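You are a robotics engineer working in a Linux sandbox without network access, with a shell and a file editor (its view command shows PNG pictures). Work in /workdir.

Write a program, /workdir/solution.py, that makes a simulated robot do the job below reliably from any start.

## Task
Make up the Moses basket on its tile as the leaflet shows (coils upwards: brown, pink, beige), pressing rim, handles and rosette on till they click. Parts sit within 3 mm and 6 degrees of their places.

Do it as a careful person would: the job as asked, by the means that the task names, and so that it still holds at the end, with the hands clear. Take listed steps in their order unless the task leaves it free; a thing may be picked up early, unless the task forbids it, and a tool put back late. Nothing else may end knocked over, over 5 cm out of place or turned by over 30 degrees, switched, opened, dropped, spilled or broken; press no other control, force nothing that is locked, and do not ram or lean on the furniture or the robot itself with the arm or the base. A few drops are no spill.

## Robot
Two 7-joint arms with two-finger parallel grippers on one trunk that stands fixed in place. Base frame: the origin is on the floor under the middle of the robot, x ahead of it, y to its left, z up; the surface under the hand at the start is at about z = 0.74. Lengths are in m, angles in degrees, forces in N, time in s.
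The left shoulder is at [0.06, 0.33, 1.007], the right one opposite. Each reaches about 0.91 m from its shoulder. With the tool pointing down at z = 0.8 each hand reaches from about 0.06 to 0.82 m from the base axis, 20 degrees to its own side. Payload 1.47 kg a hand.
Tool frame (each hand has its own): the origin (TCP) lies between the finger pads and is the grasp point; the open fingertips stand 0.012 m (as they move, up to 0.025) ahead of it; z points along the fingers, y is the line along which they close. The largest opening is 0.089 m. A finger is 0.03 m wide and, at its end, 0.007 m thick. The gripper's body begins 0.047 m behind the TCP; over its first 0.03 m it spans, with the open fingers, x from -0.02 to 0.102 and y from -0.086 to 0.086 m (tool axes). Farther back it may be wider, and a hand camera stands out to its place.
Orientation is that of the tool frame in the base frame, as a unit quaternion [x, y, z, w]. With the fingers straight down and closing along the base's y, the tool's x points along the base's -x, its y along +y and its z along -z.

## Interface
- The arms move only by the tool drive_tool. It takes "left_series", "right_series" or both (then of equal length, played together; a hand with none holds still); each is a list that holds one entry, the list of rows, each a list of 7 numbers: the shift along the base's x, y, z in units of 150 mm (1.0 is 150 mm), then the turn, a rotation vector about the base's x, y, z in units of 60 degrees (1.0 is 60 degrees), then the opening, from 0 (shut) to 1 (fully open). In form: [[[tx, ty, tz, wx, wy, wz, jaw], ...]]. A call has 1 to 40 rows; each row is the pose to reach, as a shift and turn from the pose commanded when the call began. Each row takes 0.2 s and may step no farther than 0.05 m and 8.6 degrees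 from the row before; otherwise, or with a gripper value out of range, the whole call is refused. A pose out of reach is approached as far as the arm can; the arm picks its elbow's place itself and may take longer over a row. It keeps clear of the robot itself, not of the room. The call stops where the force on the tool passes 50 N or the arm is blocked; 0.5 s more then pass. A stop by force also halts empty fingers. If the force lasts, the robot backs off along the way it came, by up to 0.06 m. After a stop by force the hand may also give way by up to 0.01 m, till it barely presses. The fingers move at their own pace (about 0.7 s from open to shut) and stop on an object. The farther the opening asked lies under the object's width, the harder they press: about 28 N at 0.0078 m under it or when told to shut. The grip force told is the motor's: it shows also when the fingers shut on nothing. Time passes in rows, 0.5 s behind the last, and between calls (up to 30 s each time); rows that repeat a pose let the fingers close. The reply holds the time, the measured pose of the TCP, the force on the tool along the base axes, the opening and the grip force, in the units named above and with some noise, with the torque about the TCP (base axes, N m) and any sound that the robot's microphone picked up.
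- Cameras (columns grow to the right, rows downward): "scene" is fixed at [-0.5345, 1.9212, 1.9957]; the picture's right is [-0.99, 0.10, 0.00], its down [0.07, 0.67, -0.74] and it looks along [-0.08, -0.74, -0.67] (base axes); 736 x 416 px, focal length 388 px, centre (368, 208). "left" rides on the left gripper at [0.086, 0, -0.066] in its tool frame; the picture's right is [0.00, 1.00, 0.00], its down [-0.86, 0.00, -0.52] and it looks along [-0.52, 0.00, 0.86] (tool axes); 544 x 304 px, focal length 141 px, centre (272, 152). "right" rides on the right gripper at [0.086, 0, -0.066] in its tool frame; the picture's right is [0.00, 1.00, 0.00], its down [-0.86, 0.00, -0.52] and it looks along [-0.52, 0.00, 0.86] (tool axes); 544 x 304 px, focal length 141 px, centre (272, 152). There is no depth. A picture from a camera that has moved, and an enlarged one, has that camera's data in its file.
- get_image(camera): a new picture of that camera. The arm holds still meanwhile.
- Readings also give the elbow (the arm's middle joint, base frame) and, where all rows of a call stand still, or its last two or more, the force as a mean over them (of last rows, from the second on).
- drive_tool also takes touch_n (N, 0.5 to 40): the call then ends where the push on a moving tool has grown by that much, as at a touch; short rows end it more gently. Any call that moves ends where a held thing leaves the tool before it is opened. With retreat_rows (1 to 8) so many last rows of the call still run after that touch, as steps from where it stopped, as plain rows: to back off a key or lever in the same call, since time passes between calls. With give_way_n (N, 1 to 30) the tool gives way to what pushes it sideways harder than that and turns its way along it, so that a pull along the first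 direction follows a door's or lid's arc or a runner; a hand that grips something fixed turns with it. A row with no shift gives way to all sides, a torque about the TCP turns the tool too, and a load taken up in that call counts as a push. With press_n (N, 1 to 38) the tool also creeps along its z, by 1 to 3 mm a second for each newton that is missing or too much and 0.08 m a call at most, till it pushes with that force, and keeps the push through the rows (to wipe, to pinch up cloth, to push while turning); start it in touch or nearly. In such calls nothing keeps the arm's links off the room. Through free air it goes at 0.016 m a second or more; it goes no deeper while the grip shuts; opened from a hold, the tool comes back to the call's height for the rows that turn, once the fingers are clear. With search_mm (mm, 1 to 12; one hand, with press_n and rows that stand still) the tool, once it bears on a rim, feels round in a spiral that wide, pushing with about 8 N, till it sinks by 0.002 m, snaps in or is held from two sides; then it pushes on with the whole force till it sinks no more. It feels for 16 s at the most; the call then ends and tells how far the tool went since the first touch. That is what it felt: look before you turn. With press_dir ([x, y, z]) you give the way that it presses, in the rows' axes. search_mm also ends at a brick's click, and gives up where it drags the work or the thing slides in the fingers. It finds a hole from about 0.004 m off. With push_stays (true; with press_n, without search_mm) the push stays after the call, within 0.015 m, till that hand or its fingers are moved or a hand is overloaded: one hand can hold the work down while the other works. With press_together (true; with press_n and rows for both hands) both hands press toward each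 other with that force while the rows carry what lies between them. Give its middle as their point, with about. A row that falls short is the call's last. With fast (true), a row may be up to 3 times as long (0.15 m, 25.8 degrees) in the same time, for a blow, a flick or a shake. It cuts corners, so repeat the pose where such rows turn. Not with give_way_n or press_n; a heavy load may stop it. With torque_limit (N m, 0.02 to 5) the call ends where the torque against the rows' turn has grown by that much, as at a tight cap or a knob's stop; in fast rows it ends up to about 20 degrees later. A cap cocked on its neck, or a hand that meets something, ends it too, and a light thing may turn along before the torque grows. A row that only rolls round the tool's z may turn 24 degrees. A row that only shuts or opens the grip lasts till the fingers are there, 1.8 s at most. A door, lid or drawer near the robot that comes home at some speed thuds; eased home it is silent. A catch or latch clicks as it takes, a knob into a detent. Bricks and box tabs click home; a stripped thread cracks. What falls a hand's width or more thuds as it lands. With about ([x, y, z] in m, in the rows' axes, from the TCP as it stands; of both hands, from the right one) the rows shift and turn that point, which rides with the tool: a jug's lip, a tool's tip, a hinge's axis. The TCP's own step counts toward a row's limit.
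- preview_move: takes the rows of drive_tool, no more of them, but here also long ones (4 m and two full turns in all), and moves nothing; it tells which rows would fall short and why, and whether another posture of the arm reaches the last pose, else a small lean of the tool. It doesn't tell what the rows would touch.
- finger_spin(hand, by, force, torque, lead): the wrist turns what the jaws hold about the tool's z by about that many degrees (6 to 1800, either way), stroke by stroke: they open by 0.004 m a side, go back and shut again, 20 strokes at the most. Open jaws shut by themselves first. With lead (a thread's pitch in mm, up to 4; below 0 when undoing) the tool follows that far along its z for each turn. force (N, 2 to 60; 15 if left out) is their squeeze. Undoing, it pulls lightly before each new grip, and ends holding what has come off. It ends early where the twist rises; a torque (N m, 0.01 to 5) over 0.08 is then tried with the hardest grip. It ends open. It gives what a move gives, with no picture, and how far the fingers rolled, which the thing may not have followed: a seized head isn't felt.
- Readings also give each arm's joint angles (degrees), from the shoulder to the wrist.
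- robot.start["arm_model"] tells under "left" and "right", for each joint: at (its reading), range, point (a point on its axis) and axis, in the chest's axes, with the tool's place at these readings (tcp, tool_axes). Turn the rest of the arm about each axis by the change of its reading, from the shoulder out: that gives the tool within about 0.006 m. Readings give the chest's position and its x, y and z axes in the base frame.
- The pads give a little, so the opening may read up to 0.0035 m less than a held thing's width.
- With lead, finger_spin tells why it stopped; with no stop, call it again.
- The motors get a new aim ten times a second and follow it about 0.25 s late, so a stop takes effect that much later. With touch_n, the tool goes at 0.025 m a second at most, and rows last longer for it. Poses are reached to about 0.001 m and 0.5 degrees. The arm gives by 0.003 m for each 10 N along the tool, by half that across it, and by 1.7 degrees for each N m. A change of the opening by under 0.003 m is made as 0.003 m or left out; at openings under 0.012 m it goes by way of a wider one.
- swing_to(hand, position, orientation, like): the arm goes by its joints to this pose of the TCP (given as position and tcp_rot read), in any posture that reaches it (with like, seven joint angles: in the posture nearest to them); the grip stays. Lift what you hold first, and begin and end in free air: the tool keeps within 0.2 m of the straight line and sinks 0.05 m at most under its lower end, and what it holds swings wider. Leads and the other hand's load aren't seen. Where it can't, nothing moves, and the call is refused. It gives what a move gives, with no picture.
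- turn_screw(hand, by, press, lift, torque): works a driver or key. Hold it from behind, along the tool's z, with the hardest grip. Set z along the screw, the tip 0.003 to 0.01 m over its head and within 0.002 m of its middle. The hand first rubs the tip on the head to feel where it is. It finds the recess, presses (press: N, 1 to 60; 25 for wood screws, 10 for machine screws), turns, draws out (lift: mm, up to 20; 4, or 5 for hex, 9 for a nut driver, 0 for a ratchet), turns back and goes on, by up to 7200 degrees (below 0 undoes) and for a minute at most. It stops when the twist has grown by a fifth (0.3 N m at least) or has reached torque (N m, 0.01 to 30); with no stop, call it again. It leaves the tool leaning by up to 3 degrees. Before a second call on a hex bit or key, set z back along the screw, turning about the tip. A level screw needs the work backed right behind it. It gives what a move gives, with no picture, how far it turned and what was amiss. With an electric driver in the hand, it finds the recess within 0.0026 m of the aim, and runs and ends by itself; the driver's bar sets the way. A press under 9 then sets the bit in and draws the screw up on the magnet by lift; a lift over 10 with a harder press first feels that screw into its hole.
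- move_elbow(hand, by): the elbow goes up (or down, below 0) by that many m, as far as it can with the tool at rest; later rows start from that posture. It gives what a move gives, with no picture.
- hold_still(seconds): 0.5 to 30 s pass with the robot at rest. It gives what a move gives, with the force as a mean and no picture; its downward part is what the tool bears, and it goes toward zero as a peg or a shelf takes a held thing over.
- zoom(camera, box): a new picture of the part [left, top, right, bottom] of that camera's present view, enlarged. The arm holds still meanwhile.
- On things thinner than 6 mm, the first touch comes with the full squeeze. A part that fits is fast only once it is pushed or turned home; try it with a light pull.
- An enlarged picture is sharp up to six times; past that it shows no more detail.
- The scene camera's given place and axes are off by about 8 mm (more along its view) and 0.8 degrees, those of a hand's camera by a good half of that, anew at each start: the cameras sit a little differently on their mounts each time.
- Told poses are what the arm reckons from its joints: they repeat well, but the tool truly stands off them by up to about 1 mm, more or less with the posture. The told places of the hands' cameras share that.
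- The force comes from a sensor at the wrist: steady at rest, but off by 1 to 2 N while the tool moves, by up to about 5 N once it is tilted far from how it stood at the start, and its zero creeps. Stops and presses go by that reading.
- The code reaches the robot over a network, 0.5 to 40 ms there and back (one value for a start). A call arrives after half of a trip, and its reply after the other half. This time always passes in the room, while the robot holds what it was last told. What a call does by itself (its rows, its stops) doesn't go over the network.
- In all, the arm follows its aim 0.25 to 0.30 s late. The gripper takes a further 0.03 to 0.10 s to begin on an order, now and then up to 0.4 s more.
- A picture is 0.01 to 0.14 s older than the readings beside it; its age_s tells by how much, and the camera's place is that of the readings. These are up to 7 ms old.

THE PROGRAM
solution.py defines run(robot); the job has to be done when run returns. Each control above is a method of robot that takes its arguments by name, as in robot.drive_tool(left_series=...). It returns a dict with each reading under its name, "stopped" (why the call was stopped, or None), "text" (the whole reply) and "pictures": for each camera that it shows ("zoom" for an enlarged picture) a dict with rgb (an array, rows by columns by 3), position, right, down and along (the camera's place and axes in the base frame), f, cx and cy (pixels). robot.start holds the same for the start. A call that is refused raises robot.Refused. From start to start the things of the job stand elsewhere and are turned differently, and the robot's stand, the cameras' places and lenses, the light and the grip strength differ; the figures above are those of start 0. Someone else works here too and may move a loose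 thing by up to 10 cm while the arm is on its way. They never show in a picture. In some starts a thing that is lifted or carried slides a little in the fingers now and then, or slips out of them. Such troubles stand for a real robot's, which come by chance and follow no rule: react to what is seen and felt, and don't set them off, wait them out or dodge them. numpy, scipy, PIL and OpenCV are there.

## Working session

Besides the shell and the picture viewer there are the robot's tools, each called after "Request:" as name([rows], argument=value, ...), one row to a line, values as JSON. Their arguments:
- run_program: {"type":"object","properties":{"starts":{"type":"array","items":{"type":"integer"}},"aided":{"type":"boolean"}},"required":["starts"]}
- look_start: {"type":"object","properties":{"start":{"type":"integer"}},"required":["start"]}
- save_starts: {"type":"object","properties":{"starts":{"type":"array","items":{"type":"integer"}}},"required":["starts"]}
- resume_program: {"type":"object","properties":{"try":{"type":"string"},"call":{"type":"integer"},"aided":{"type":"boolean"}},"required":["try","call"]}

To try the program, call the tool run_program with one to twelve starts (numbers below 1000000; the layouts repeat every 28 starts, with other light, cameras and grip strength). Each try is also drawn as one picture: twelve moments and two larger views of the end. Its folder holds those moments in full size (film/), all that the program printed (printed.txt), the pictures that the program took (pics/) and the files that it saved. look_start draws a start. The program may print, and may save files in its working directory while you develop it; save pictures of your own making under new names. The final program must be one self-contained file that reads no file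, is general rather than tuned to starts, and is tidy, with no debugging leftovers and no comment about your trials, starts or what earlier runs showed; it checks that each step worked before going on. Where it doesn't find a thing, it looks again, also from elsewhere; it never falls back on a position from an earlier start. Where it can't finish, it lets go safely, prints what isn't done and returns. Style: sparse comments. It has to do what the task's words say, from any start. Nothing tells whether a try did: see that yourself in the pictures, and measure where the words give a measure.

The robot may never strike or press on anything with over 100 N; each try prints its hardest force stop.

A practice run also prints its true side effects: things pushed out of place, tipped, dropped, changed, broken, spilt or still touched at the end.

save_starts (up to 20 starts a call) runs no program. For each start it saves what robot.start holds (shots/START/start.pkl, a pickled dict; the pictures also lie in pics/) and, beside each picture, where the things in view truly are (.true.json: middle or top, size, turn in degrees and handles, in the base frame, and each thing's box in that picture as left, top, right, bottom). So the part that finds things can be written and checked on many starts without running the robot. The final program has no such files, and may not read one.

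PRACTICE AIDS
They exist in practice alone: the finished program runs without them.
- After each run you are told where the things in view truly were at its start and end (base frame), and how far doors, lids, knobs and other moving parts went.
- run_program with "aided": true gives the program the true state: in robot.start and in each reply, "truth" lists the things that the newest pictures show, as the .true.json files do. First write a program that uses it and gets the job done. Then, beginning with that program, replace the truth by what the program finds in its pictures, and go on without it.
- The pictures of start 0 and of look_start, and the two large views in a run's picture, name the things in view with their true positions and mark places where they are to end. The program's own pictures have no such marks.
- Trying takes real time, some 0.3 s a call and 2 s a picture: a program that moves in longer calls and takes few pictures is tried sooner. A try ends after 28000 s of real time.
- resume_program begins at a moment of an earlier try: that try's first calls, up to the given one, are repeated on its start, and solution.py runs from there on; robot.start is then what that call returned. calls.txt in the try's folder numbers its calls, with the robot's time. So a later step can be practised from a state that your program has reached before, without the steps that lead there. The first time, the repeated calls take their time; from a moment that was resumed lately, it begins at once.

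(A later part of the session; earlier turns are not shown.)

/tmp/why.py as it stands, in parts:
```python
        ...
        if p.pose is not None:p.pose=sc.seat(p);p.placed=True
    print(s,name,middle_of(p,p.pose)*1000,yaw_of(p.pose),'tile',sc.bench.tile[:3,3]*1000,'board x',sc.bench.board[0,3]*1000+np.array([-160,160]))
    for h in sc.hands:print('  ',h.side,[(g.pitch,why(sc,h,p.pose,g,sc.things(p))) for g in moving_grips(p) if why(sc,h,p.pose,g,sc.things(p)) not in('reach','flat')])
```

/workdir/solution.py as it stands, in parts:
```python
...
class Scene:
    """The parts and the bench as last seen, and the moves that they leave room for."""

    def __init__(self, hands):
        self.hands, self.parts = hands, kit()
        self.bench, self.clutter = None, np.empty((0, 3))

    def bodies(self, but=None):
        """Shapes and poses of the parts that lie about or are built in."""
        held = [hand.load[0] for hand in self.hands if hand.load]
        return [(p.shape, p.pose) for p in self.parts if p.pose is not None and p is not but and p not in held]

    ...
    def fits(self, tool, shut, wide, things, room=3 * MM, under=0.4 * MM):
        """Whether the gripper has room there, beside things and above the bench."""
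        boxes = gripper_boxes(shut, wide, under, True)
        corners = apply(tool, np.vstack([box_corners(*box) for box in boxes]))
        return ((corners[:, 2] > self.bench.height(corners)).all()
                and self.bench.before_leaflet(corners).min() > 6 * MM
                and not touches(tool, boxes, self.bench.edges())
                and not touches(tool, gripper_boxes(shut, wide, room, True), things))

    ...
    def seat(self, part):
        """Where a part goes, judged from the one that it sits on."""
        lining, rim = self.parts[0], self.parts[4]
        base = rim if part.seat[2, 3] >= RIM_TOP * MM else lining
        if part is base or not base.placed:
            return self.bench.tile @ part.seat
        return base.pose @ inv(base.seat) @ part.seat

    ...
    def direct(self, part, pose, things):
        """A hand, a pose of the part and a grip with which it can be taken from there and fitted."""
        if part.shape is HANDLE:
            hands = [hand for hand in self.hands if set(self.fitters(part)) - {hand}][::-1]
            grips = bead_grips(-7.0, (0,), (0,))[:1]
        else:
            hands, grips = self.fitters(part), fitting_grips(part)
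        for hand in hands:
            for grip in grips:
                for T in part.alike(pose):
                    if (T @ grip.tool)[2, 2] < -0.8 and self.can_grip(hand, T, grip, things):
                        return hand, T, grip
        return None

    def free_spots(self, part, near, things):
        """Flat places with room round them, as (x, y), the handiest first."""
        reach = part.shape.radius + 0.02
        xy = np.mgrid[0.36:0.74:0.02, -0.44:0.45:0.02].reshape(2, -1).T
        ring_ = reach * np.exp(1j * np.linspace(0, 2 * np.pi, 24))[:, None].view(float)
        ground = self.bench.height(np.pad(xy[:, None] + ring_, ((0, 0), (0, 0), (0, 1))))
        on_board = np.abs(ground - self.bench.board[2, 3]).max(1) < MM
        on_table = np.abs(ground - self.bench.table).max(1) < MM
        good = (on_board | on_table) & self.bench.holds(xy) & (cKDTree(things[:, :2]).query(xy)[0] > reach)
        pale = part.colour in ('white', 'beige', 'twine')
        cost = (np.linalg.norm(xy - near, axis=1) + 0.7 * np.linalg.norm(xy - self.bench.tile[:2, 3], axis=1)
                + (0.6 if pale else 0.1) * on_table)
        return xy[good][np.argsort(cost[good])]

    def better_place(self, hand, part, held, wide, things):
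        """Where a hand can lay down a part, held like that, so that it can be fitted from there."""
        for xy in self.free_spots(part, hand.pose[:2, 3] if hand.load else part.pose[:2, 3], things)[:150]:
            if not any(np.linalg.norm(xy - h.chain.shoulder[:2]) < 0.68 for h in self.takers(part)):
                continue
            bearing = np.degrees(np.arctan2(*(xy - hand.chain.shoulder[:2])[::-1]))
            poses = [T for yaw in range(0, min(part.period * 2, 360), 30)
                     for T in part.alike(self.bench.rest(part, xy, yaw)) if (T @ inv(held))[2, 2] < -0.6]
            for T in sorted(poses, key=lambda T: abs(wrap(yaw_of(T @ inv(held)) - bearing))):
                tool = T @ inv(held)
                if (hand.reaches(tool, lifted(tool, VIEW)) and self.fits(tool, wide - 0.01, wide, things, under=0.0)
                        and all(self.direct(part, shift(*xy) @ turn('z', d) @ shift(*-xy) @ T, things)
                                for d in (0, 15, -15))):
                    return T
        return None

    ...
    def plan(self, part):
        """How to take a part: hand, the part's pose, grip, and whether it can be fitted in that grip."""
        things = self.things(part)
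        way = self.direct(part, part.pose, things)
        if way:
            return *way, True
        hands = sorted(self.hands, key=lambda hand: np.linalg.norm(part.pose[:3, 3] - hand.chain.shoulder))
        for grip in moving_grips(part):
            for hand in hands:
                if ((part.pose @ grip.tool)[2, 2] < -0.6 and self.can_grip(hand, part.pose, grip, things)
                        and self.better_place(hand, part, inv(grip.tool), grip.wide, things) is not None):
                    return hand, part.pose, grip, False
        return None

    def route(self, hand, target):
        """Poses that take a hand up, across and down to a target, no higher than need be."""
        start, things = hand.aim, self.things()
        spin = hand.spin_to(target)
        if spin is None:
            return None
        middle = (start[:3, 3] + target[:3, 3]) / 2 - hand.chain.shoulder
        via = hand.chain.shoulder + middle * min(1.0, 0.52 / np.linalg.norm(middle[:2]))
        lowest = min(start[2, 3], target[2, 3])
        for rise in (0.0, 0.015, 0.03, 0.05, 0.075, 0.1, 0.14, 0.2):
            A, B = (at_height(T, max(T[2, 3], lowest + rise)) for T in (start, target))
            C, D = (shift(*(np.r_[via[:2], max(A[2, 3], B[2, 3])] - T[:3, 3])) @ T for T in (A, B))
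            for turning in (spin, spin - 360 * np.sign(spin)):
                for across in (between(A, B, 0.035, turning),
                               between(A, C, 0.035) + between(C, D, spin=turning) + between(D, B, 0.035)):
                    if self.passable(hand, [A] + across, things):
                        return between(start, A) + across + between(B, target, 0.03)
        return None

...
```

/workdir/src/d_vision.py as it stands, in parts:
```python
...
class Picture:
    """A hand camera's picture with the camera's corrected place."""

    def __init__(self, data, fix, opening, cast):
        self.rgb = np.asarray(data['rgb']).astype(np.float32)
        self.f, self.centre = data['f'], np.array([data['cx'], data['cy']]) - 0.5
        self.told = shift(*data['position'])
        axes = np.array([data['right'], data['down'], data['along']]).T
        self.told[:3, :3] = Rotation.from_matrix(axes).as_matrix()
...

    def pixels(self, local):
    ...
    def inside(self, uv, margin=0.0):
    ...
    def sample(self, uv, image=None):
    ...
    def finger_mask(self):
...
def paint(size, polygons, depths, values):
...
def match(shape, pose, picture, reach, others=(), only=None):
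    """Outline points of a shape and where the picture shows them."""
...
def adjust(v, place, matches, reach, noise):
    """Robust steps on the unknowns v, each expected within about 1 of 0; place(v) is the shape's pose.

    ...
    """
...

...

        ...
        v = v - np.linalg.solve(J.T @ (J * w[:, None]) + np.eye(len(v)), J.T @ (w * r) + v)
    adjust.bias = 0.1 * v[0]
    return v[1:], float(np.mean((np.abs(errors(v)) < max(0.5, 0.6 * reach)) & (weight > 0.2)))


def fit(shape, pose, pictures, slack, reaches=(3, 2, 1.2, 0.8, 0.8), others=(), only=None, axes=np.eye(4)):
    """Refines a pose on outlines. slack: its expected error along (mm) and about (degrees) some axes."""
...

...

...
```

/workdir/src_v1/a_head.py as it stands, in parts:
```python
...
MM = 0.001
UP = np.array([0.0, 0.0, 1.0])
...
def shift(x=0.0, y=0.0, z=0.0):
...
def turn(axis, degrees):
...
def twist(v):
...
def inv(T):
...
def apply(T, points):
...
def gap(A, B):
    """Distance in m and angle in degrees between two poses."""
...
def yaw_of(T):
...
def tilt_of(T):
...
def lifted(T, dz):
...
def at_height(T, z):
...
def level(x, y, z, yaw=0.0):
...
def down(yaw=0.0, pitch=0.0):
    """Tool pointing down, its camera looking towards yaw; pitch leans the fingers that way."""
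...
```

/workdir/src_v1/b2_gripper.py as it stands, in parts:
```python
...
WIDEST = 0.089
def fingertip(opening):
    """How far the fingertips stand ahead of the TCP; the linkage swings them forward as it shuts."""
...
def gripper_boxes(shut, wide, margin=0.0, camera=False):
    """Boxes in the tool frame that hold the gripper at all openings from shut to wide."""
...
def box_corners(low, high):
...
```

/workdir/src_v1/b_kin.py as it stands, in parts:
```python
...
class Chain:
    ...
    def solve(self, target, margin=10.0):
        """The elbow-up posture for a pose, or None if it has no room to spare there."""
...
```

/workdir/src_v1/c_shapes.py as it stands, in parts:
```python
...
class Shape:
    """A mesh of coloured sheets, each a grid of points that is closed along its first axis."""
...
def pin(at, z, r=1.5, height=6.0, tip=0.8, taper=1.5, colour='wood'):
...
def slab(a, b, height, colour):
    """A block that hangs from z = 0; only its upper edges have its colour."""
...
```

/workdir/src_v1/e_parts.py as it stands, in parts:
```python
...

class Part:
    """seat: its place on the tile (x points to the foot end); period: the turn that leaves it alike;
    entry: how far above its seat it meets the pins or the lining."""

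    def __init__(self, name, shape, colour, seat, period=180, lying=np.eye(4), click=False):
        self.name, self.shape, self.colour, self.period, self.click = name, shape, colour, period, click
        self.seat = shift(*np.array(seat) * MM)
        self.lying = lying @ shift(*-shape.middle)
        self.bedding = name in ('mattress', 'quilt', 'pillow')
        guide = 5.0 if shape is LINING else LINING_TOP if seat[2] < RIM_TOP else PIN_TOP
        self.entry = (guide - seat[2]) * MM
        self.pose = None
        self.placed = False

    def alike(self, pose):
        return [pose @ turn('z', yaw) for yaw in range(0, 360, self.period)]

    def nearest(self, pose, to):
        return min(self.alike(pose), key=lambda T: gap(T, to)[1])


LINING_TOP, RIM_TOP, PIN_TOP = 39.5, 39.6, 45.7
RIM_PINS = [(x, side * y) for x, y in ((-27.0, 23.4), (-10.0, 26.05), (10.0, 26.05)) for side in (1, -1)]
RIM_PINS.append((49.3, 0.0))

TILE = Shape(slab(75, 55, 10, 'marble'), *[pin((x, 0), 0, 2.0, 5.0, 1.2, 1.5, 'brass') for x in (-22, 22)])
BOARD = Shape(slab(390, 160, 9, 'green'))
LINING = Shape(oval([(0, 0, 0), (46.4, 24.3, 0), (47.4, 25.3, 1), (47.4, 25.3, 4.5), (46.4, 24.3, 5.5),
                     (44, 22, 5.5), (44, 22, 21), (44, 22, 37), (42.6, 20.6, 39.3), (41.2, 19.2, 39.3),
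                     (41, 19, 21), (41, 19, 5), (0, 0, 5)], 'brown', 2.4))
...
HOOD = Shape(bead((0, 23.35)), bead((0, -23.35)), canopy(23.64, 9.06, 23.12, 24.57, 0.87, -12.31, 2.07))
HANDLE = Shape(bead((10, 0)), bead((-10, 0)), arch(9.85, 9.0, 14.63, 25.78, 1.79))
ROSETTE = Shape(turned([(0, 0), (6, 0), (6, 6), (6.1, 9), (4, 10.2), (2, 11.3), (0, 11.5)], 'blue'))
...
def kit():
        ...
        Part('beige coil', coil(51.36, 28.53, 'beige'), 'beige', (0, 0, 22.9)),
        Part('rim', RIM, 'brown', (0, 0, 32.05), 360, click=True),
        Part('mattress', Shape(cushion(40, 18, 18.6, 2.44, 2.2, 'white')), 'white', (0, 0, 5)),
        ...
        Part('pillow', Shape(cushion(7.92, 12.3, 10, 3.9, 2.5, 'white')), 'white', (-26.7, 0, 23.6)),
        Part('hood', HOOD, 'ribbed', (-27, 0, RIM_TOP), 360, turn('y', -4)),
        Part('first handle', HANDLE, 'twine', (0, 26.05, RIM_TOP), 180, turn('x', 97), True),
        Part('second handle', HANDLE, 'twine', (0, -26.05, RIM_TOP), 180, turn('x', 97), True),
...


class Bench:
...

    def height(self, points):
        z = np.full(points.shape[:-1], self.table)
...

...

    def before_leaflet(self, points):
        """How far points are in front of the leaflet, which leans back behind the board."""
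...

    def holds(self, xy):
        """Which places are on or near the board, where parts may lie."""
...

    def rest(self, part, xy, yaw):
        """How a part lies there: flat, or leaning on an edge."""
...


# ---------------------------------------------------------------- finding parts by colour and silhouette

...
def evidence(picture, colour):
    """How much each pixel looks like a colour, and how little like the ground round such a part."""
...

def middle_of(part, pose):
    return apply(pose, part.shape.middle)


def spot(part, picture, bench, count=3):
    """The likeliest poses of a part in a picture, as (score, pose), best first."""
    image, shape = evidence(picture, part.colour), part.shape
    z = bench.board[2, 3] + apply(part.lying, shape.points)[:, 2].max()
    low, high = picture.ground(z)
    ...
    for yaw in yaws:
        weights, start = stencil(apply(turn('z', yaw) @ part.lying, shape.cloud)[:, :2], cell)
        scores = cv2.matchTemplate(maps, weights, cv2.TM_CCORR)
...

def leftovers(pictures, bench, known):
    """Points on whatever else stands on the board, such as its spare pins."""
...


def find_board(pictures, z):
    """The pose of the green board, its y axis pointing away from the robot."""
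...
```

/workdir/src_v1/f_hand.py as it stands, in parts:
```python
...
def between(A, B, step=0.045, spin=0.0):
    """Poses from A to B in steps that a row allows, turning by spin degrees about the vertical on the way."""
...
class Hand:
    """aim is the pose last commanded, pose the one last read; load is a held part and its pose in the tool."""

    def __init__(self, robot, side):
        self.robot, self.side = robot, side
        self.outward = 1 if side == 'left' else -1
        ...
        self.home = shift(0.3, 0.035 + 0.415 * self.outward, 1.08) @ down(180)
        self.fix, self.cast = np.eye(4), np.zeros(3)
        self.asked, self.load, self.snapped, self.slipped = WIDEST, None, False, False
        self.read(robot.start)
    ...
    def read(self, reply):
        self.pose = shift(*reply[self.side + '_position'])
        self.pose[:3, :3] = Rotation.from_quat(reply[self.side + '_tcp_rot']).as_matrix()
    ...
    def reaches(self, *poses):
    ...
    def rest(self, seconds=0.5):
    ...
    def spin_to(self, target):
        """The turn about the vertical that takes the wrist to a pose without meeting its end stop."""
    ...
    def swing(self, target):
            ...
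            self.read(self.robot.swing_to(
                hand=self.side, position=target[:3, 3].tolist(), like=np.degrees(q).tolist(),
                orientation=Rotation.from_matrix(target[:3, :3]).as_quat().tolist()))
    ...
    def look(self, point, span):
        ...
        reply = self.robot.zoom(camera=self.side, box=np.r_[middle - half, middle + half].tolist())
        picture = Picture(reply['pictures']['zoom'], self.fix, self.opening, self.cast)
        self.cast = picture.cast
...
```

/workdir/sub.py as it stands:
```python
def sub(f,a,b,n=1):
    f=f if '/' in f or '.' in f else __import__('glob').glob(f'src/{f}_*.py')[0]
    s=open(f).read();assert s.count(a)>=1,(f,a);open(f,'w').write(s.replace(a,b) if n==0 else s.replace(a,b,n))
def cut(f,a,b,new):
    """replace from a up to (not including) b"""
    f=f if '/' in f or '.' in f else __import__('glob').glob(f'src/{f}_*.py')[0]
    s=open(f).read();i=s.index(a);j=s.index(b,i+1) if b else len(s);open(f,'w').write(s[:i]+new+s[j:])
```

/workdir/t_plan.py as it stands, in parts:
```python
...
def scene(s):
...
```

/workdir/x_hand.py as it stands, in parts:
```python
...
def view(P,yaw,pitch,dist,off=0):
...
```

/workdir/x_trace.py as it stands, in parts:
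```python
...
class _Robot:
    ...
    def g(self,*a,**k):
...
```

View /workdir/pics/t.png

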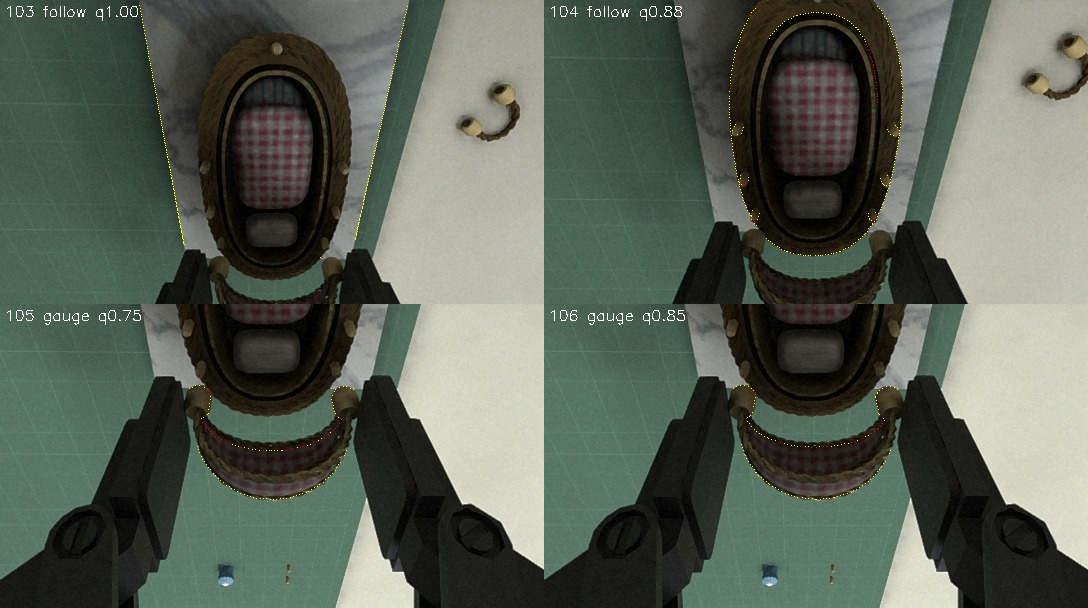

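```bash
cd /workdir
python - <<'E'
from sub import *
sub('d',"    adjust.bias = 0.1 * v[0]\n","")
sub('e',"BOARD = Shape(slab(390, 160, 9, 'green'))","BOARD = Shape(slab(390, 160, 9, 'green'), *[pin((x, -110), 0) for x in (-300, -280, 280, 300)])")
cut('e',"class Part:","LINING_TOP, RIM_TOP",'''class Part:
    """seat: its place on the tile (x points to the foot end); period: the turn that leaves it alike;
    lying: how it lies when loose; entry: how far above its seat it meets the pins or the lining."""

    def __init__(self, name, shape, colour, seat, period=180, lying=np.eye(4), click=False):
        self.name, self.shape, self.colour, self.period, self.click = name, shape, colour, period, click
        self.seat = shift(*np.array(seat) * MM)
        self.lying = lying
        self.bedding = name in ('mattress', 'quilt', 'pillow')
        self.reversible = self.bedding or name.endswith('coil')
        guide = 5.0 if shape is LINING else LINING_TOP if seat[2] < RIM_TOP else PIN_TOP
        self.entry = (guide - seat[2]) * MM
        self.pose, self.lost, self.placed, self.clicked = None, True, False, False

    def alike(self, pose):
        return [pose @ turn('z', yaw) for yaw in range(0, 360, self.period)]

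    def nearest(self, pose, to):
        return min(self.alike(pose), key=lambda T: gap(T, to)[1])

    def middle(self, pose=None):
        return apply(self.pose if pose is None else pose, self.shape.middle)


''')
sub('e',"LINING_TOP, RIM_TOP, PIN_TOP = 39.5, 39.6, 45.7","LINING_TOP, RIM_TOP, PIN_TOP = 39.5, 39.6, 45.6")
sub('e',"(0, 0, 32.05), 360","(0, 0, 32.4), 360")
sub('e',"turn('y', -4))","turn('y', -4.5))")
sub('e',"turn('x', 97)","turn('x', 98)",0)
cut('e',"    def height(self, points):","    def before_leaflet",'''    def slabs(self):
        return [(shape, pose) for shape, pose in ((BOARD, self.board), (TILE, self.tile)) if pose is not None]

    def height(self, points, grow=0.0):
        z = np.full(points.shape[:-1], self.table)
        for shape, pose in self.slabs():
            z[(np.abs(apply(inv(pose), points)[..., :2]) < shape.high[:2] + grow).all(-1)] = pose[2, 3]
        return z

    def edges(self, grow):
        """Points along the upper edges of the board and the tile."""
        s = np.linspace(0, 1, 200)[:, None, None]
        rounds = [apply(pose, shape.points[2:16:4] + grow * np.sign(shape.points[2:16:4]))
                  for shape, pose in self.slabs()]
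        return np.vstack([(c + s * (np.roll(c, 1, 0) - c)).reshape(-1, 3) for c in rounds])

    def pins(self):
        return np.vstack([apply(pose, shape.points[16:]) for shape, pose in self.slabs()])

''')
cut('e',"    def rest(self, part, xy, yaw):","# ---------------------------------------------------------------- finding",'''    def rest(self, part, xy, yaw, lying=None):
        """How a part lies with its middle there: flat, or leaning on an edge."""
        T = turn('z', yaw) @ (part.lying if lying is None else lying) @ shift(*-part.shape.middle)
        points, at = apply(T, part.shape.points[::1 + len(part.shape.points) // 300]), np.r_[xy, 0.0]
        leans = np.eye(3)[None]
        if np.ptp(self.height(points + at)) > 0:
            ways = np.radians(yaw_of(self.board) + np.arange(0, 360, 22.5))
            axes = np.c_[np.cos(ways), np.sin(ways), 0 * ways]
            leans = Rotation.from_rotvec(np.outer(np.radians(np.arange(0, 42, 2.0)), axes).reshape(-1, 3)).as_matrix()
        points = points @ leans.transpose(0, 2, 1) + at
        heights = (self.height(points) - points[..., 2]).max(1)
        best = np.argmin(heights)
        pose = shift(*xy, heights[best])
        pose[:3, :3] = leans[best]
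        return pose @ T

    def settle(self, part, pose):
        """The pose nearest to this one in which the part lies flat, or None if it could not lie flat there."""
        pose = min(part.alike(pose), key=lambda T: tilt_of(T @ inv(part.lying)))
        flat = self.rest(part, part.middle(pose)[:2], yaw_of(pose @ inv(part.lying)))
        distance, angle = gap(flat @ shift(*part.shape.middle), pose @ shift(*part.shape.middle))
        return flat if tilt_of(flat @ inv(part.lying)) < 0.1 and distance < 0.004 and angle < 10 else None


''')
sub('e',"z = bench.board[2, 3] + apply(part.lying, shape.points)[:, 2].max()","z = bench.board[2, 3] + np.ptp(apply(part.lying, shape.points)[:, 2]) / 2")
sub('e',"apply(turn('z', yaw) @ part.lying, shape.cloud)[:, :2]","apply(turn('z', yaw) @ part.lying, shape.cloud - shape.middle)[:, :2]")
cut('e',"def middle_of(part, pose):","def spot(","")
cut('e',"def leftovers(","def find_board(",'''def known_scene(picture, bodies):
    """Which of some bodies each pixel shows (-1: none), and about how far away."""
    to_camera = inv(picture.camera)
    faces = [apply(to_camera @ pose, shape.points)[shape.quads] for shape, pose in bodies] + [np.ones((1, 4, 3))]
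    owner = np.repeat(np.r_[:len(bodies), -1], [len(f) for f in faces])
    faces = np.vstack(faces)
    depths = faces[:, :, 2].mean(1)
    ids = paint(picture.size, picture.pixels(faces[:-1]), depths[:-1], np.arange(len(faces) - 1))
    return owner[ids], depths[ids].astype(np.float32)


def traces(part, picture, bodies, points):
    """How much a picture speaks for (up to 1) or against (down to -1) a part being at some points."""
    like = evidence(picture, part.colour)[..., 0]
    owner, depth = known_scene(picture, bodies)
    votes, grow = 2 * like - 1, np.ones((7, 7), np.uint8)
    for i in range(len(bodies)):
        if (owner == i).any() and like[owner == i].mean() > 0.25:
            mask = cv2.dilate((owner == i).astype(np.uint8), grow) > 0
            votes[mask] = np.minimum(votes[mask], 0)
    votes[picture.finger_mask() > 0] = 0
    local = apply(inv(picture.camera), points)
    uv = picture.pixels(local)
    votes, depth = np.moveaxis(picture.sample(uv, np.stack([votes, depth], -1)), -1, 0)
    return votes * (picture.inside(uv) & (local[..., 2] < depth + 0.004))


def guesses(part, pictures, bench, bodies, near, count=6):
    """Poses of a part, however it may have fallen, that best suit its colour in several pictures."""
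    cell, shape, rng = 2 * MM, part.shape, np.random.default_rng(0)
    half = 0.09 + shape.radius
    corner = np.r_[near[:2] - half, bench.table - cell]
    size = np.array([int(2 * half / cell)] * 2 + [55])
    grid = corner + cell * np.indices(size, np.float32).reshape(3, -1, size[2]).transpose(1, 2, 0)
    volume = np.mean([traces(part, p, bodies, grid) for p in pictures], 0)
    volume[grid[..., 2] < bench.height(grid[:, :1]) - MM] = -1
    volume = volume.reshape(size)
    points = shape.cloud[rng.choice(len(shape.cloud), 90, replace=False)] - shape.middle
    seeds = np.argwhere(volume > 0.5 * volume.max())
    if volume.max() < 0.2:
        return []

    def scores(turns, middles):
        cells = np.round((points @ turns.as_matrix().transpose(0, 2, 1) + middles[:, None] - corner) / cell)
        return volume[tuple(np.clip(cells.astype(int), 0, size - 1).transpose(2, 0, 1))].mean(1)

    def tumbled(n, spread):
        return Rotation.from_rotvec(rng.normal(size=(n, 3)) * spread)

    n = 60000
    turns = (tumbled(n, rng.choice([0.05, 0.3, 2.0], (n, 1))) * tumbled(n, (0, 0, 9))
             * Rotation.from_matrix(part.lying[:3, :3]))
    middles = corner + cell * rng.choice(seeds, n) - turns.apply(rng.choice(points, n))
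    best = np.argsort(-scores(turns, middles))[:150]
    turns, middles = turns[best], middles[best]
    for step in 5 * MM * 0.85 ** np.arange(12):
        parents = np.repeat(np.arange(150), 30)
        own = np.tile(np.arange(30) > 0, 150)[:, None] * step
        turns = tumbled(len(parents), own / shape.radius) * turns[parents]
        middles = middles[parents] + rng.normal(size=(len(parents), 3)) * own * 0.6
        marks = scores(turns, middles).reshape(150, 30)
        best = 30 * np.arange(150) + marks.argmax(1)
        turns, middles, marks = turns[best], middles[best], marks.max(1)
    found = []
    for i in np.argsort(-marks):
        pose = twist(np.r_[middles[i], turns[i].as_rotvec()])
        if part.reversible and pose[2, 2] < 0:
            pose = pose @ turn('x', 180)
        pose = pose @ shift(*-shape.middle)
        distinct = (gap(part.nearest(pose, T), T) for T in found)
        if marks[i] > 0 and all(distance > 0.005 or angle > 20 for distance, angle in distinct):
            found.append(pose)
    return found[:count]


''')
# hand
sub('f','''        self.fix, self.cast = np.eye(4), np.zeros(3)
''','''        self.fix, self.bias, self.cast = np.eye(4), np.zeros(3), np.zeros(3)
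''')
sub('f','''    """aim is the pose last commanded, pose the one last read; load is a held part and its pose in the tool."""''',
'''    """aim is the pose last commanded, pose the one last read; load is a held part and its pose in the tool.

    fix is how the camera is off its mount, bias how this arm's reckoning is off the other's.
    """''')
sub('f',"shift(*reply[self.side + '_position'])","shift(*(reply[self.side + '_position'] + self.bias))")
sub('f',"position=target[:3, 3].tolist()","position=(target[:3, 3] - self.bias).tolist()")
sub('f',"Picture(reply['pictures']['zoom'], self.fix, self.opening, self.cast)","Picture(reply['pictures']['zoom'], self.fix, self.bias, self.opening, self.cast)")
sub('d',"def __init__(self, data, fix, opening, cast):","def __init__(self, data, fix, bias, opening, cast):")
sub('d',"shift(*data['position'])","shift(*(data['position'] + bias))")
E
cat > src/g_grips.py <<'E'
# ---------------------------------------------------------------- grips

class Grip:
    """The tool's pose in a part's frame, the part's width there and the opening to come in with.

    Built in a frame, in mm: the pads meet at x and their lowest corner is at the height tips.
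    """

    def __init__(self, x, tips, width, pitch=0.0, spare=12.0, frame=turn('z', 180)):
        self.width, self.wide, self.pitch = width * MM, min((width + spare) * MM, WIDEST), pitch
        slope = np.tan(np.radians(abs(pitch))) + 1e-9
        ahead = (min(30 / np.hypot(1, slope), 5 / slope) - 5 * slope) / 2
        side = 1 if pitch >= 0 else -1
        self.tool = (frame @ shift((x - side * ahead) * MM, 0, tips * MM) @ down(0, pitch)
                     @ shift(-side * 0.015, 0, -fingertip(self.width)))


def fitting_grips(part):
    """Upright grips, the camera at the foot end, that leave the fingers clear of the basket."""
    shape = part.shape
    width, top = 2 * shape.high[1] / MM, shape.high[2] / MM
    if shape is ROSETTE:
        return [Grip(0, 2.0, 12)]
    if shape is HANDLE:
        return [Grip(0, 10.8, 3.6, spare=10)]
    if shape is HOOD:
        return [Grip(2, 1.9, width)]
    if shape is LINING:
        return [Grip(0, 18.0, 44, spare=16)]
    if part.bedding:
        return [Grip(0, top - 6.0, width)]
    return [Grip(0, 1.5, width), Grip(0, 3.0, width, spare=7)]


PASSING_GRIP = Grip(-7, -3.0, 28.2, spare=8, frame=turn('y', -90) @ turn('x', 90))


def pinches(part):
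    """Where else a part can be pinched, the surest places first: (point, closing direction, width) in mm."""
    shape = part.shape
    length, width, top = 2 * shape.high[0] / MM, 2 * shape.high[1] / MM, shape.high[2] / MM
    along, across = np.eye(3)[:2]
    if shape is HANDLE:
        return [[((0, 0, 4.5), along, 28.2)],
                [((x, 0, 4.5), turn('z', yaw)[:3, 0], 8.2) for x in (10, -10) for yaw in (0, 20, -20, 90)],
                [((0, 0, 20), across, 3.6)]]
    if shape is ROSETTE:
        return [[((0, 0, 5), turn('z', yaw)[:3, 0], 12) for yaw in range(0, 180, 15)]]
    if shape is HOOD:
        return [[((0, 0, 4.5), across, width)]]
    if part.bedding:
        return [[((0, 0, top / 2), across, width)], [((0, 0, top / 2), along, length)]]
    a, b, z, width = (42.5, 20.5, 33, 44) if shape is LINING else (
        (length / 2 + 44.8) / 2, (width / 2 + 22.8) / 2, 4.0, width)
    wall = []
    for t in np.radians(np.arange(0, 360, 30)):
        c, s = np.cos(t), np.sin(t)
        r = (abs(c) ** 2.4 + abs(s) ** 2.4) ** (-1 / 2.4)
        normal = np.array([np.sign(c) * abs(c) ** 1.4 / a, np.sign(s) * abs(s) ** 1.4 / b, 0])
        wall.append(((a * r * c, b * r * s, z), normal / np.linalg.norm(normal), width / 2 - 19))
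    return [[((0, 0, z), across, width)], wall]


def loose_grips(part):
    """Any grip that will do to move a part from where it lies, the simplest first."""
    depths = (9.0,) if part.shape is LINING else (5.5, 3.0, 2.0) if part.bedding else (3.0, 1.5)
    for group in pinches(part):
        for aside, pitch in itertools.product((0, 8, -8), (0, 12, -12, 22, -22, 32, -30, 42, 55)):
            for (point, closing, width), flip, depth in itertools.product(group, (1, -1), depths):
                y = flip * part.pose[:3, :3] @ closing
                if abs(y[2]) > 0.55 or (aside and pitch):
                    continue
                x = np.cross(y, UP) / np.linalg.norm(y[:2])
                frame = shift(*apply(part.pose, np.array(point) * MM))
                frame[:3, :3] = np.c_[x, y, np.cross(x, y)]
                for spare in (4.0,) if width == 8.2 else (12.0, 6.0):
                    yield Grip(aside, -depth, width, pitch, spare, inv(part.pose) @ frame)


E
cat > src/h_plan.py <<'E'
# ---------------------------------------------------------------- what is where, and what is free

def touches(tool, boxes, points):
    local = apply(inv(tool), points)
    local = local[(np.abs(local) < 0.12).all(1)]
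    return any(((local > low) & (local < high)).all(1).any() for low, high in boxes)


def corners_of(tool, boxes):
    return apply(tool, np.vstack([box_corners(*box) for box in boxes]))


class Scene:
    """The parts and the bench as last seen, and the moves that they leave room for."""

    def __init__(self, hands):
        self.hands, self.parts = hands, kit()
        self.bench, self.failed = None, []

    def bodies(self, but=None):
        """Shapes and poses of the parts that lie about or are built in."""
        held = [hand.load[0] for hand in self.hands if hand.load]
        return [(p.shape, p.pose) for p in self.parts if p.pose is not None and p is not but and p not in held]

    def built(self):
        return [(part.shape, part.pose) for part in self.parts if part.placed]

    def things(self, but=None):
        return np.vstack([apply(pose, shape.cloud[::7]) for shape, pose in self.bodies(but)] + [self.bench.pins()])

    def clearance(self, tool, opening):
        """How high the gripper is above the bench."""
        corners = corners_of(tool, gripper_boxes(opening, opening))
        return (corners[:, 2] - self.bench.height(corners)).min()

    def fits(self, tool, shut, wide, things, room=3 * MM, under=0.4 * MM):
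        """Whether the gripper has room there, beside things and above the bench."""
        boxes, grow = gripper_boxes(shut, wide, under, True), min(room, 2.5 * MM)
        corners = corners_of(tool, boxes)
        return ((corners[:, 2] > self.bench.height(corners, grow)).all()
                and self.bench.before_leaflet(corners).min() > 6 * MM
                and not touches(tool, boxes, self.bench.edges(grow))
                and not touches(tool, gripper_boxes(shut, wide, room, True), things))

    def view_above(self, hand, tool):
        return next((lifted(tool, rise) for rise in (0.09, 0.06, 0.04) if hand.reaches(lifted(tool, rise))), None)

    def can_grip(self, hand, tool, grip, things, room=3 * MM, under=0.4 * MM):
        return (not any(gap(tool, T)[0] < 0.003 and gap(tool, T)[1] < 8 for T in self.failed)
                and self.fits(tool, grip.width, grip.wide, things, room, under)
                and hand.reaches(tool) and self.view_above(hand, tool) is not None)

    def seat(self, part):
        """Where a part goes, judged from the one that it sits on."""
        lining, rim = self.parts[0], self.parts[4]
        base = rim if part.seat[2, 3] >= RIM_TOP * MM else lining
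        if part is base or not base.placed:
            return self.bench.tile @ part.seat
        return base.pose @ inv(base.seat) @ part.seat

    def fitters(self, part):
        tool = self.seat(part) @ fitting_grips(part)[0].tool
        return [hand for hand in self.hands if hand.reaches(tool, lifted(tool, 0.07))]

    def takers(self, part):
        """Hands and grips that lead to the seat, a handle's by way of the other hand."""
        fitters = self.fitters(part)
        ways = [(hand, grip) for hand in fitters for grip in fitting_grips(part)]
        if part.shape is HANDLE:
            ways += [(hand, PASSING_GRIP) for hand in self.hands[::-1] if set(fitters) - {hand}]
        return ways

    def direct(self, part, pose, takers, things, room=3 * MM):
        """A hand, a pose of the part and a grip with which it can be taken from there and fitted."""
        for (hand, grip), T in itertools.product(takers, part.alike(pose)):
            tool = T @ grip.tool
            if tool[2, 2] < -0.75 and self.can_grip(hand, tool, grip, things, room):
                return hand, T, grip
        return None

    def free_spots(self, part, near, things):
        """Flat places with room round them, as (x, y), the handiest first."""
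        reach = part.shape.radius + 0.025
        xy = np.mgrid[0.36:0.74:0.02, -0.44:0.45:0.02].reshape(2, -1).T
        ring_ = reach * np.exp(1j * np.linspace(0, 2 * np.pi, 24))[:, None].view(float)
        ground = self.bench.height(np.pad(xy[:, None] + ring_, ((0, 0), (0, 0), (0, 1))))
        on_board = np.abs(ground - self.bench.board[2, 3]).max(1) < MM
        on_table = np.abs(ground - self.bench.table).max(1) < MM
        good = (on_board | on_table) & self.bench.holds(xy) & (cKDTree(things[:, :2]).query(xy)[0] > reach)
        pale = part.colour in ('white', 'beige')
        cost = (np.linalg.norm(xy - near, axis=1) + 0.7 * np.linalg.norm(xy - self.bench.tile[:2, 3], axis=1)
                + (0.6 if pale else 0.1) * on_table)
        return xy[good][np.argsort(cost[good])]

    def better_place(self, hand, part, held, grip, things, anywhere=False):
        """Where a hand can lay down a part, held like that, so that it can be fitted from there."""
        takers = self.takers(part)
        stances = [T for lying in (part.lying, np.eye(4))[:1 + (part.shape is HANDLE)] for T in part.alike(lying)]
        stances = [T for T in stances if (T @ inv(held))[2, 2] < -0.5][:1]
        if not stances or (stances[0] @ inv(held))[2, 0] < -0.56:
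            return None
        spots = self.free_spots(part, hand.pose[:2, 3] if hand.load else part.pose[:2, 3], things)
        for xy in spots[np.linalg.norm(spots - hand.chain.shoulder[:2], axis=1) < 0.8][:150]:
            if not (anywhere or any(np.linalg.norm(xy - h.chain.shoulder[:2]) < 0.68 for h, _ in takers)):
                continue
            now = hand.pose if hand.load else part.pose @ inv(held)
            poses = [self.bench.rest(part, xy, yaw, stances[0]) for yaw in range(0, 360, 30)]
            for T in sorted(poses, key=lambda T: gap(T @ inv(held), now)[1]):
                tool = T @ inv(held)
                if (hand.reaches(tool, lifted(tool, 0.06))
                        and self.fits(tool, grip.width, grip.width + 0.008, things, under=-2 * MM)
                        and (anywhere or all(self.direct(part, level(*xy + off, 0, yaw) @ shift(*-xy) @ T, takers, things)
                                             for off, yaw in ((0.008, 15), (-0.008, -15), (0, 0))))):
                    return T
        return None

    def plan(self, part):
        """How to take a part: hand, the part's pose, grip, and whether it can be fitted in that grip."""
        things, takers, own = self.things(part), self.takers(part), apply(part.pose, part.shape.cloud[::3])
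        hands = sorted(self.hands, key=lambda hand: np.linalg.norm(part.pose[:3, 3] - hand.chain.shoulder))
        for room in (3 * MM, 1.5 * MM, 0.3 * MM):
            way = self.direct(part, part.pose, takers, things, room)
            if way:
                return *way, True
            for grip, hand in itertools.product(loose_grips(part), hands):
                tool = part.pose @ grip.tool
                if (self.can_grip(hand, tool, grip, things, room)
                        and not touches(tool, gripper_boxes(grip.wide, grip.wide, 0.7 * MM), own)
                        and self.better_place(hand, part, inv(grip.tool), grip, things) is not None):
                    return hand, part.pose, grip, False
        return None

    def route(self, hand, target):
        """Poses that take a hand up, across and down to a target, no higher than need be."""
        start, things = hand.aim, self.things()
        spin = hand.spin_to(target)
        if spin is None:
            return None
        middle = (start[:3, 3] + target[:3, 3]) / 2 - hand.chain.shoulder
        via = hand.chain.shoulder + middle * min(1.0, 0.52 / np.linalg.norm(middle[:2]))
        lowest = min(start[2, 3], target[2, 3])
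        for rise in (0.0, 0.015, 0.03, 0.05, 0.075, 0.1, 0.14, 0.2):
            A, B = (at_height(T, max(T[2, 3], lowest + rise)) for T in (start, target))
            C, D = (shift(*(np.r_[via[:2], max(A[2, 3], B[2, 3])] - T[:3, 3])) @ T for T in (A, B))
            for turning in (spin, spin - 360 * np.sign(spin)):
                for across in (between(A, B, 0.035, turning),
                               between(A, C, 0.035) + between(C, D, spin=turning) + between(D, B, 0.035)):
                    if self.passable(hand, [A] + across, things):
                        return between(start, A) + across + between(B, target, 0.03)
        return None

    def passable(self, hand, poses, things):
        tree = cKDTree(things) if hand.load else None
        shut, wide = sorted((hand.opening, hand.opening if hand.load else hand.asked))
        for A, B in zip(poses, poses[1:]):
            for T in between(A, B, 0.012):
                if not self.fits(T, shut, wide, things, 5 * MM, 4 * MM):
                    return False
                if hand.load:
                    points = apply(T @ hand.load[1], hand.load[0].shape.cloud[::9])
                    if ((points[:, 2] - self.bench.height(points)).min() < 4 * MM
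                            or tree.query(points, distance_upper_bound=4 * MM)[0].min() < 1):
                        return False
        roll = hand.joints[6]
        for T in poses:
            q = hand.chain.solve(T, margin=2.0)
            if q is None or abs(q[6] - roll) > 2.0:
                return False
            roll = q[6]
        return True


E
sed -i 's/middle_of(p,p.pose)/p.middle()/' /tmp/why.py; python t_plan.py $(seq 0 27)
```

```text
0 linin:R brown:R pink :R beige:R rim:R mattr:L~12/36 quilt:R pillo:L hood:R~0/55 first:L secon:R~0/28 1s
1 linin:R brown:R pink :L~0/55 beige:R rim:R~-12/59 mattr:L~22/36 quilt:R~22/33 pillo:L hood:R first:L secon:R 1s
2 linin:L brown:R pink :R beige:R rim:R mattr:R quilt:R pillo:L hood:R~0/55 first:R~0/28 secon:R~-12/28 1s
3 linin:L brown:R pink :L beige:R rim:R mattr:R~12/80 quilt:R pillo:L hood:R first:L secon:R~12/28 1s
4 linin:L brown:R pink :L beige:R rim:R~22/59 mattr:L~-12/80 quilt:R pillo:L hood:R first:L secon:R~0/28 2s
5 linin:L brown:R pink :L beige:R rim:R mattr:L~-12/80 quilt:R~22/46 hood:R first:L 2s
6 linin:L brown:R pink :L beige:R rim:R~12/11 mattr:L quilt:R~12/33 pillo:L hood:R~0/55 first:L~12/28 secon:R 2s
7 linin:L brown:R pink :L beige:R rim:L mattr:L quilt:R~-22/33 pillo:L hood:R first:L secon:R~0/8 6s
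8 linin:L~0/44 brown:R pink :R beige:R rim:R~12/59 mattr:R~32/80 quilt:R pillo:L~0/25 hood:NONE(0.80 -0.42 t5/4) first:L secon:L 3s
9 linin:R brown:R pink :L beige:R rim:R mattr:R~-12/36 quilt:R pillo:L hood:R first:R~12/8 secon:R roset:L~0/12 1s
10 linin:L brown:R pink :R beige:R rim:R~12/59 mattr:L quilt:R~-12/33 pillo:L hood:R first:L~0/28 secon:R 1s
11 linin:R brown:R pink :R beige:R rim:R~12/59 mattr:R~22/36 quilt:R~12/33 hood:R~0/55 first:L~0/28 secon:R~0/28 6s
12 linin:L brown:R pink :L beige:R~-12/57 rim:L~-12/59 mattr:L~22/36 quilt:R pillo:L hood:R first:L~32/28 secon:R 2s
13 linin:L brown:R pink :L beige:R rim:R~-12/11 mattr:R~22/36 quilt:R hood:R first:L secon:R~12/8 14s
14 linin:R brown:R pink :L beige:R rim:R~12/59 mattr:L quilt:R pillo:L~12/25 hood:R first:L~12/28 secon:R~12/8 1s
15 linin:R brown:R pink :R beige:R rim:R mattr:L~12/36 quilt:R~-22/46 pillo:L~-12/25 hood:R first:L secon:R~0/28 roset:L~0/12 11s
16 linin:R brown:R pink :L beige:R~0/10 rim:R mattr:L quilt:R pillo:L hood:R first:L~-12/28 secon:L 24s
17 linin:R brown:R pink :L beige:R rim:R mattr:L quilt:R pillo:L hood:R first:L secon:L 0s
18 linin:L brown:R pink :L beige:R rim:L mattr:L quilt:R~12/33 pillo:L hood:R first:L secon:R 0s
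19 linin:L brown:R pink :R beige:R rim:R mattr:L~12/36 quilt:R pillo:L hood:R first:L secon:R 0s
20 linin:R brown:R pink :R beige:R rim:R mattr:L quilt:R~22/33 pillo:L hood:R first:L secon:L roset:L~0/12 1s
21 linin:L brown:R pink :L beige:R rim:R mattr:L quilt:R~22/33 pillo:L hood:R first:L secon:R 0s
22 linin:R brown:R~0/8 pink :L beige:R rim:R~12/59 mattr:L quilt:R pillo:L hood:R first:L secon:R~12/28 1s
23 linin:R brown:R pink :R beige:R rim:R~0/59 mattr:L~12/36 quilt:R pillo:L hood:R~0/55 first:L~32/8 secon:R 1s
24 linin:R brown:R pink :R beige:R rim:R mattr:L~12/36 quilt:R pillo:L~12/25 hood:R first:L~0/28 secon:R 1s
25 linin:L brown:R pink :R beige:R rim:R mattr:L~12/36 quilt:R~12/33 pillo:L hood:R first:L~12/8 secon:R~22/8 21s
26 linin:R brown:R~32/54 pink :R beige:R rim:R mattr:R~12/36 quilt:R pillo:L hood:R first:L secon:R~0/28 1s
27 linin:R brown:R pink :L beige:R rim:R mattr:L quilt:R~22/33 pillo:L hood:R first:L secon:R 0s
```

```bash
cd /workdir; python - <<'E'
from sub import *
sub('g',"""        return [[((0, 0, 4.5), across, width)]]
""","""        return [[((0, 0, 4.5), across, width)],
                [((0, side * 23.35, 4.5), turn('z', -side * yaw)[:3, 0], 8.2) for side in (1, -1) for yaw in (30, 50)]]
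""")
cut('g',"    for group in pinches(part):",None,'''    for group, aside in itertools.product(pinches(part), (0, 7, -7, 11, -11)):
        for pitch in (0, 12, -12, 22, -22, 32, -30, 42, 55)[:3 if aside else None]:
            for (point, closing, width), flip in itertools.product(group, (1, -1)):
                y = flip * part.pose[:3, :3] @ closing
                if abs(y[2]) < 0.55:
                    x = np.cross(y, UP) / np.linalg.norm(y[:2])
                    frame = shift(*apply(part.pose, np.array(point) * MM))
                    frame[:3, :3] = np.c_[x, y, np.cross(x, y)]
                    for depth, spare in itertools.product(depths, (4.0,) if width == 8.2 else (12.0, 6.0)):
                        yield Grip(aside, -depth, width, pitch, spare, inv(part.pose) @ frame)


''')
sub('g',"""        ahead = (min(30 / np.hypot(1, slope), 5 / slope) - 5 * slope) / 2
""","""        ahead = (min(30 / np.hypot(1, slope), 5 / slope) - 5 * slope) / 2
""")
E
cat > /tmp/why.py <<'E'
import sys; sys.path.insert(0,'/workdir')
from t_plan import *
import collections
def why(sc,hand,p,g,things):
    pose=p.pose;tool=pose@g.tool
    if not hand.reaches(tool):return 'reach'
    if sc.view_above(hand,tool) is None:return 'reachview'
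    boxes=gripper_boxes(g.width,g.wide,.4*MM,True);c=apply(tool,np.vstack([box_corners(*b) for b in boxes]))
    if not (c[:,2]>sc.bench.height(c,.0025)).all():return 'ground'
    if sc.bench.before_leaflet(c).min()<6*MM:return 'leaflet'
    if touches(tool,boxes,sc.bench.edges(.0025)):return 'edge'
    if touches(tool,gripper_boxes(g.width,g.wide,3*MM,True),things):return 'things'
    if touches(tool,gripper_boxes(g.wide,g.wide,.7*MM),apply(pose,p.shape.cloud)):return 'own'
    if sc.better_place(hand,p,inv(g.tool),g,things) is None:return 'place'
    return 'OK'
for s,name in((8,'hood'),):
    sc=scene(s)
    for p in sc.parts:
        if p.name==name:break
        if p.pose is not None:p.pose=sc.seat(p);p.placed=True
    print(s,name,p.middle()*1000,yaw_of(p.pose),'tile',sc.bench.tile[:3,3]*1000,'board x',sc.bench.board[0,3]*1000+np.array([-160,160]))
    for h in sc.hands[:1]:print('  ',h.side,collections.Counter((round(g.width*1000),g.pitch,why(sc,h,p,g,sc.things(p))) for g in loose_grips(p) if h.reaches(p.pose@g.tool)))
E
python /tmp/why.py; python t_plan.py 8
```

```text
8 hood [ 798.   -412.    764.24] -85.0 tile [ 600. -180.  759.] board x [525. 845.]
   right Counter({(8, 0, 'own'): 28, (8, 12, 'own'): 16, (8, -12, 'own'): 15, (8, 42, 'ground'): 8, (8, 55, 'ground'): 8, (8, 0, 'reachview'): 8, (8, 12, 'ground'): 6, (8, -12, 'ground'): 6, (8, 22, 'own'): 6, (8, 32, 'own'): 6, (8, -30, 'own'): 6, (8, -22, 'leaflet'): 3, (8, -22, 'own'): 3, (8, 22, 'ground'): 2, (8, -22, 'ground'): 2, (8, 32, 'ground'): 2, (8, -30, 'ground'): 2, (8, -12, 'leaflet'): 1})
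8 linin:L~0/44 brown:R pink :R beige:R rim:R~12/59 mattr:R~32/80 quilt:R pillo:L~0/25 hood:R~-12/8 first:L secon:L 4s
```

```bash
cd /workdir; grep -h -B1 "slipped out" runs/02[45]*/log.txt | grep "#" | cut -c1-220; python - <<'E'
from sub import *
sub('g',"(0, 12, -12, 22, -22, 32, -30, 42, 55)","(0, -12, 12, -22, 22, -32, 30, -42, -55)")
cut('d',"def fit(shape",None,'''def fit(shape, pose, pictures, slack, reaches=(3, 2, 1.2, 0.8, 0.8), others=(), only=None, axes=None):
    """Refines a pose on outlines. slack: its expected error along (mm) and about (degrees) some axes."""
    slack = np.r_[np.array(slack[:3]) * MM, np.radians(slack[3:])]
    axes = shift(*apply(pose, shape.middle)) if axes is None else axes

    def place(v):
        return axes @ twist(v * slack) @ inv(axes) @ pose

    v, quality = np.zeros(6), 0.0
    for reach in reaches:
        matches = [match(shape, place(v), p, reach * MM, others, only) for p in pictures]
        v, quality = adjust(v, place, [m for m in matches if m], reach, 0.6)
    return place(v), quality


''')
E
python t_plan.py 1 4 7 8 9 13 16 23 25 26
```

```text
     #389 631.0s drive r 6  [ 725.  -238.9  782.3] F [0.6 0.9 0.6] op 57.8/2 STOP stopped in row 2 (right hand): the held thing left the tool; the commanded pose is now the measured one 
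     #157 255.8s drive l 27  [529.7  41.2 835.3] F [ 0.1  0.1 -0.2] op 52.8/0 STOP stopped in row 22 (left hand): the held thing left the tool; the commanded pose is now the measured one 
     #451 700.3s drive r 6  [ 508.5 -259.2  789.4] F [0.  0.1 0.3] op 26.4/0 STOP stopped in row 2 (right hand): the held thing left the tool; the commanded pose is now the measured one 
     #495 759.1s drive r 26  [428.2 -70.8 802.1] F [-0.5  0.1  0.2] op 26.1/0 STOP stopped in row 24 (right hand): the held thing left the tool; the commanded pose is now the measured one 
     #559 857.9s drive l 22  [436.9  38.4 830.5] F [ 0.4 -0.2 -0.3] op 26.4/0 STOP stopped in row 17 (left hand): the held thing left the tool; the commanded pose is now the measured one 
     #76 150.7s drive r 22  [498.7 -14.2 819.6] F [0.3 0.1 0.2] op 41.6/0.0 STOP stopped in row 17 (right hand): the held thing left the tool; the commanded pose is now the measured one 
     #165 282.2s drive r 25  [ 571.4 -232.3  834.9] F [-0.1  0.4  0.2] op 54.8/0.0 STOP stopped in row 6 (right hand): the held thing left the tool; the commanded pose is now the measured one 
     #276 468.8s drive l 30  [486.5  31.2 802.7] F [-0.1  0.2  0.6] op 56.8/0.1 STOP stopped in row 24 (left hand): the held thing left the tool; the commanded pose is now the measured one 
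     #98 181.9s drive r 13  [558.7 -29.5 836.9] F [ 0.1  0.4 -0.1] op 51.7/0.0 STOP stopped in row 9 (right hand): the held thing left the tool; the commanded pose is now the measured one 
     #80 146.0s drive l 12 {'touch_n': 2.0} [599.3 -78.8 801.5] F [0.4 0.1 2.4] op 42.8/1.7 STOP stopped in row 9 (left hand): the held thing left the tool; the commanded pose is now the measured one 
     #473 725.8s drive r 6  [ 519.9 -351.2  810. ] F [-0.1 -0.1 -0.2] op 26.2/0.0  
     #639 953.9s drive r 6  [ 519.5 -351.5  810.2] F [0.  0.2 0.1] op 25.9/0.1  
     #682 1014.3s drive r 6  [ 519.4 -350.9  810.1] F [-0.2  0.   0.4] op 25.9/0.1  
     #94 179.7s drive l 15 {'touch_n': 3} [400.2 120.5 785.3] F [0.8 0.1 2.5] op 42.3/1.4 STOP stopped in row 15 (left hand): the held thing left the tool; the commanded pose is now the measured one 
     #177 313.6s drive l 9  [551.  -29.8 835.5] F [ 0.2 -0.2  0. ] op 52.9/0.1 STOP stopped in row 9 (left hand): the held thing left the tool; the commanded pose is now the measured one 
1 linin:R brown:R pink :L~0/55 beige:R rim:R~-12/59 mattr:L~-22/36 quilt:R~-22/33 pillo:L hood:R first:L secon:R 1s
4 linin:L brown:R pink :L beige:R rim:R~-22/59 mattr:L~-12/80 quilt:R pillo:L hood:R first:L secon:R~0/28 3s
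7 linin:L brown:R pink :L beige:R rim:L mattr:L quilt:R~-22/33 pillo:L hood:R first:L secon:R~0/8 6s
8 linin:L~0/44 brown:R pink :R beige:R rim:R~-12/59 mattr:R~-32/80 quilt:R pillo:L~0/25 hood:R~-12/8 first:L secon:L 4s
9 linin:R brown:R pink :L beige:R rim:R mattr:R~-12/36 quilt:R pillo:L hood:R first:R~-12/8 secon:R roset:L~0/12 1s
13 linin:L brown:R pink :L beige:R rim:R~-12/11 mattr:R~-22/36 quilt:R hood:R first:L secon:R~-12/8 25s
16 linin:R brown:R pink :L beige:R~0/10 rim:R mattr:L quilt:R pillo:L hood:R first:L~-12/28 secon:L 23s
23 linin:R brown:R pink :R beige:R rim:R~0/59 mattr:L~-12/36 quilt:R pillo:L hood:R~0/55 first:L~12/28 secon:R 1s
25 linin:L brown:R pink :R beige:R rim:R mattr:L~-12/36 quilt:R~-12/33 pillo:L hood:R first:L~-12/8 secon:R~-22/8 29s
26 linin:R brown:R~-32/54 pink :R beige:R rim:R mattr:R~-12/36 quilt:R pillo:L hood:R first:L secon:R~0/28 1s
```

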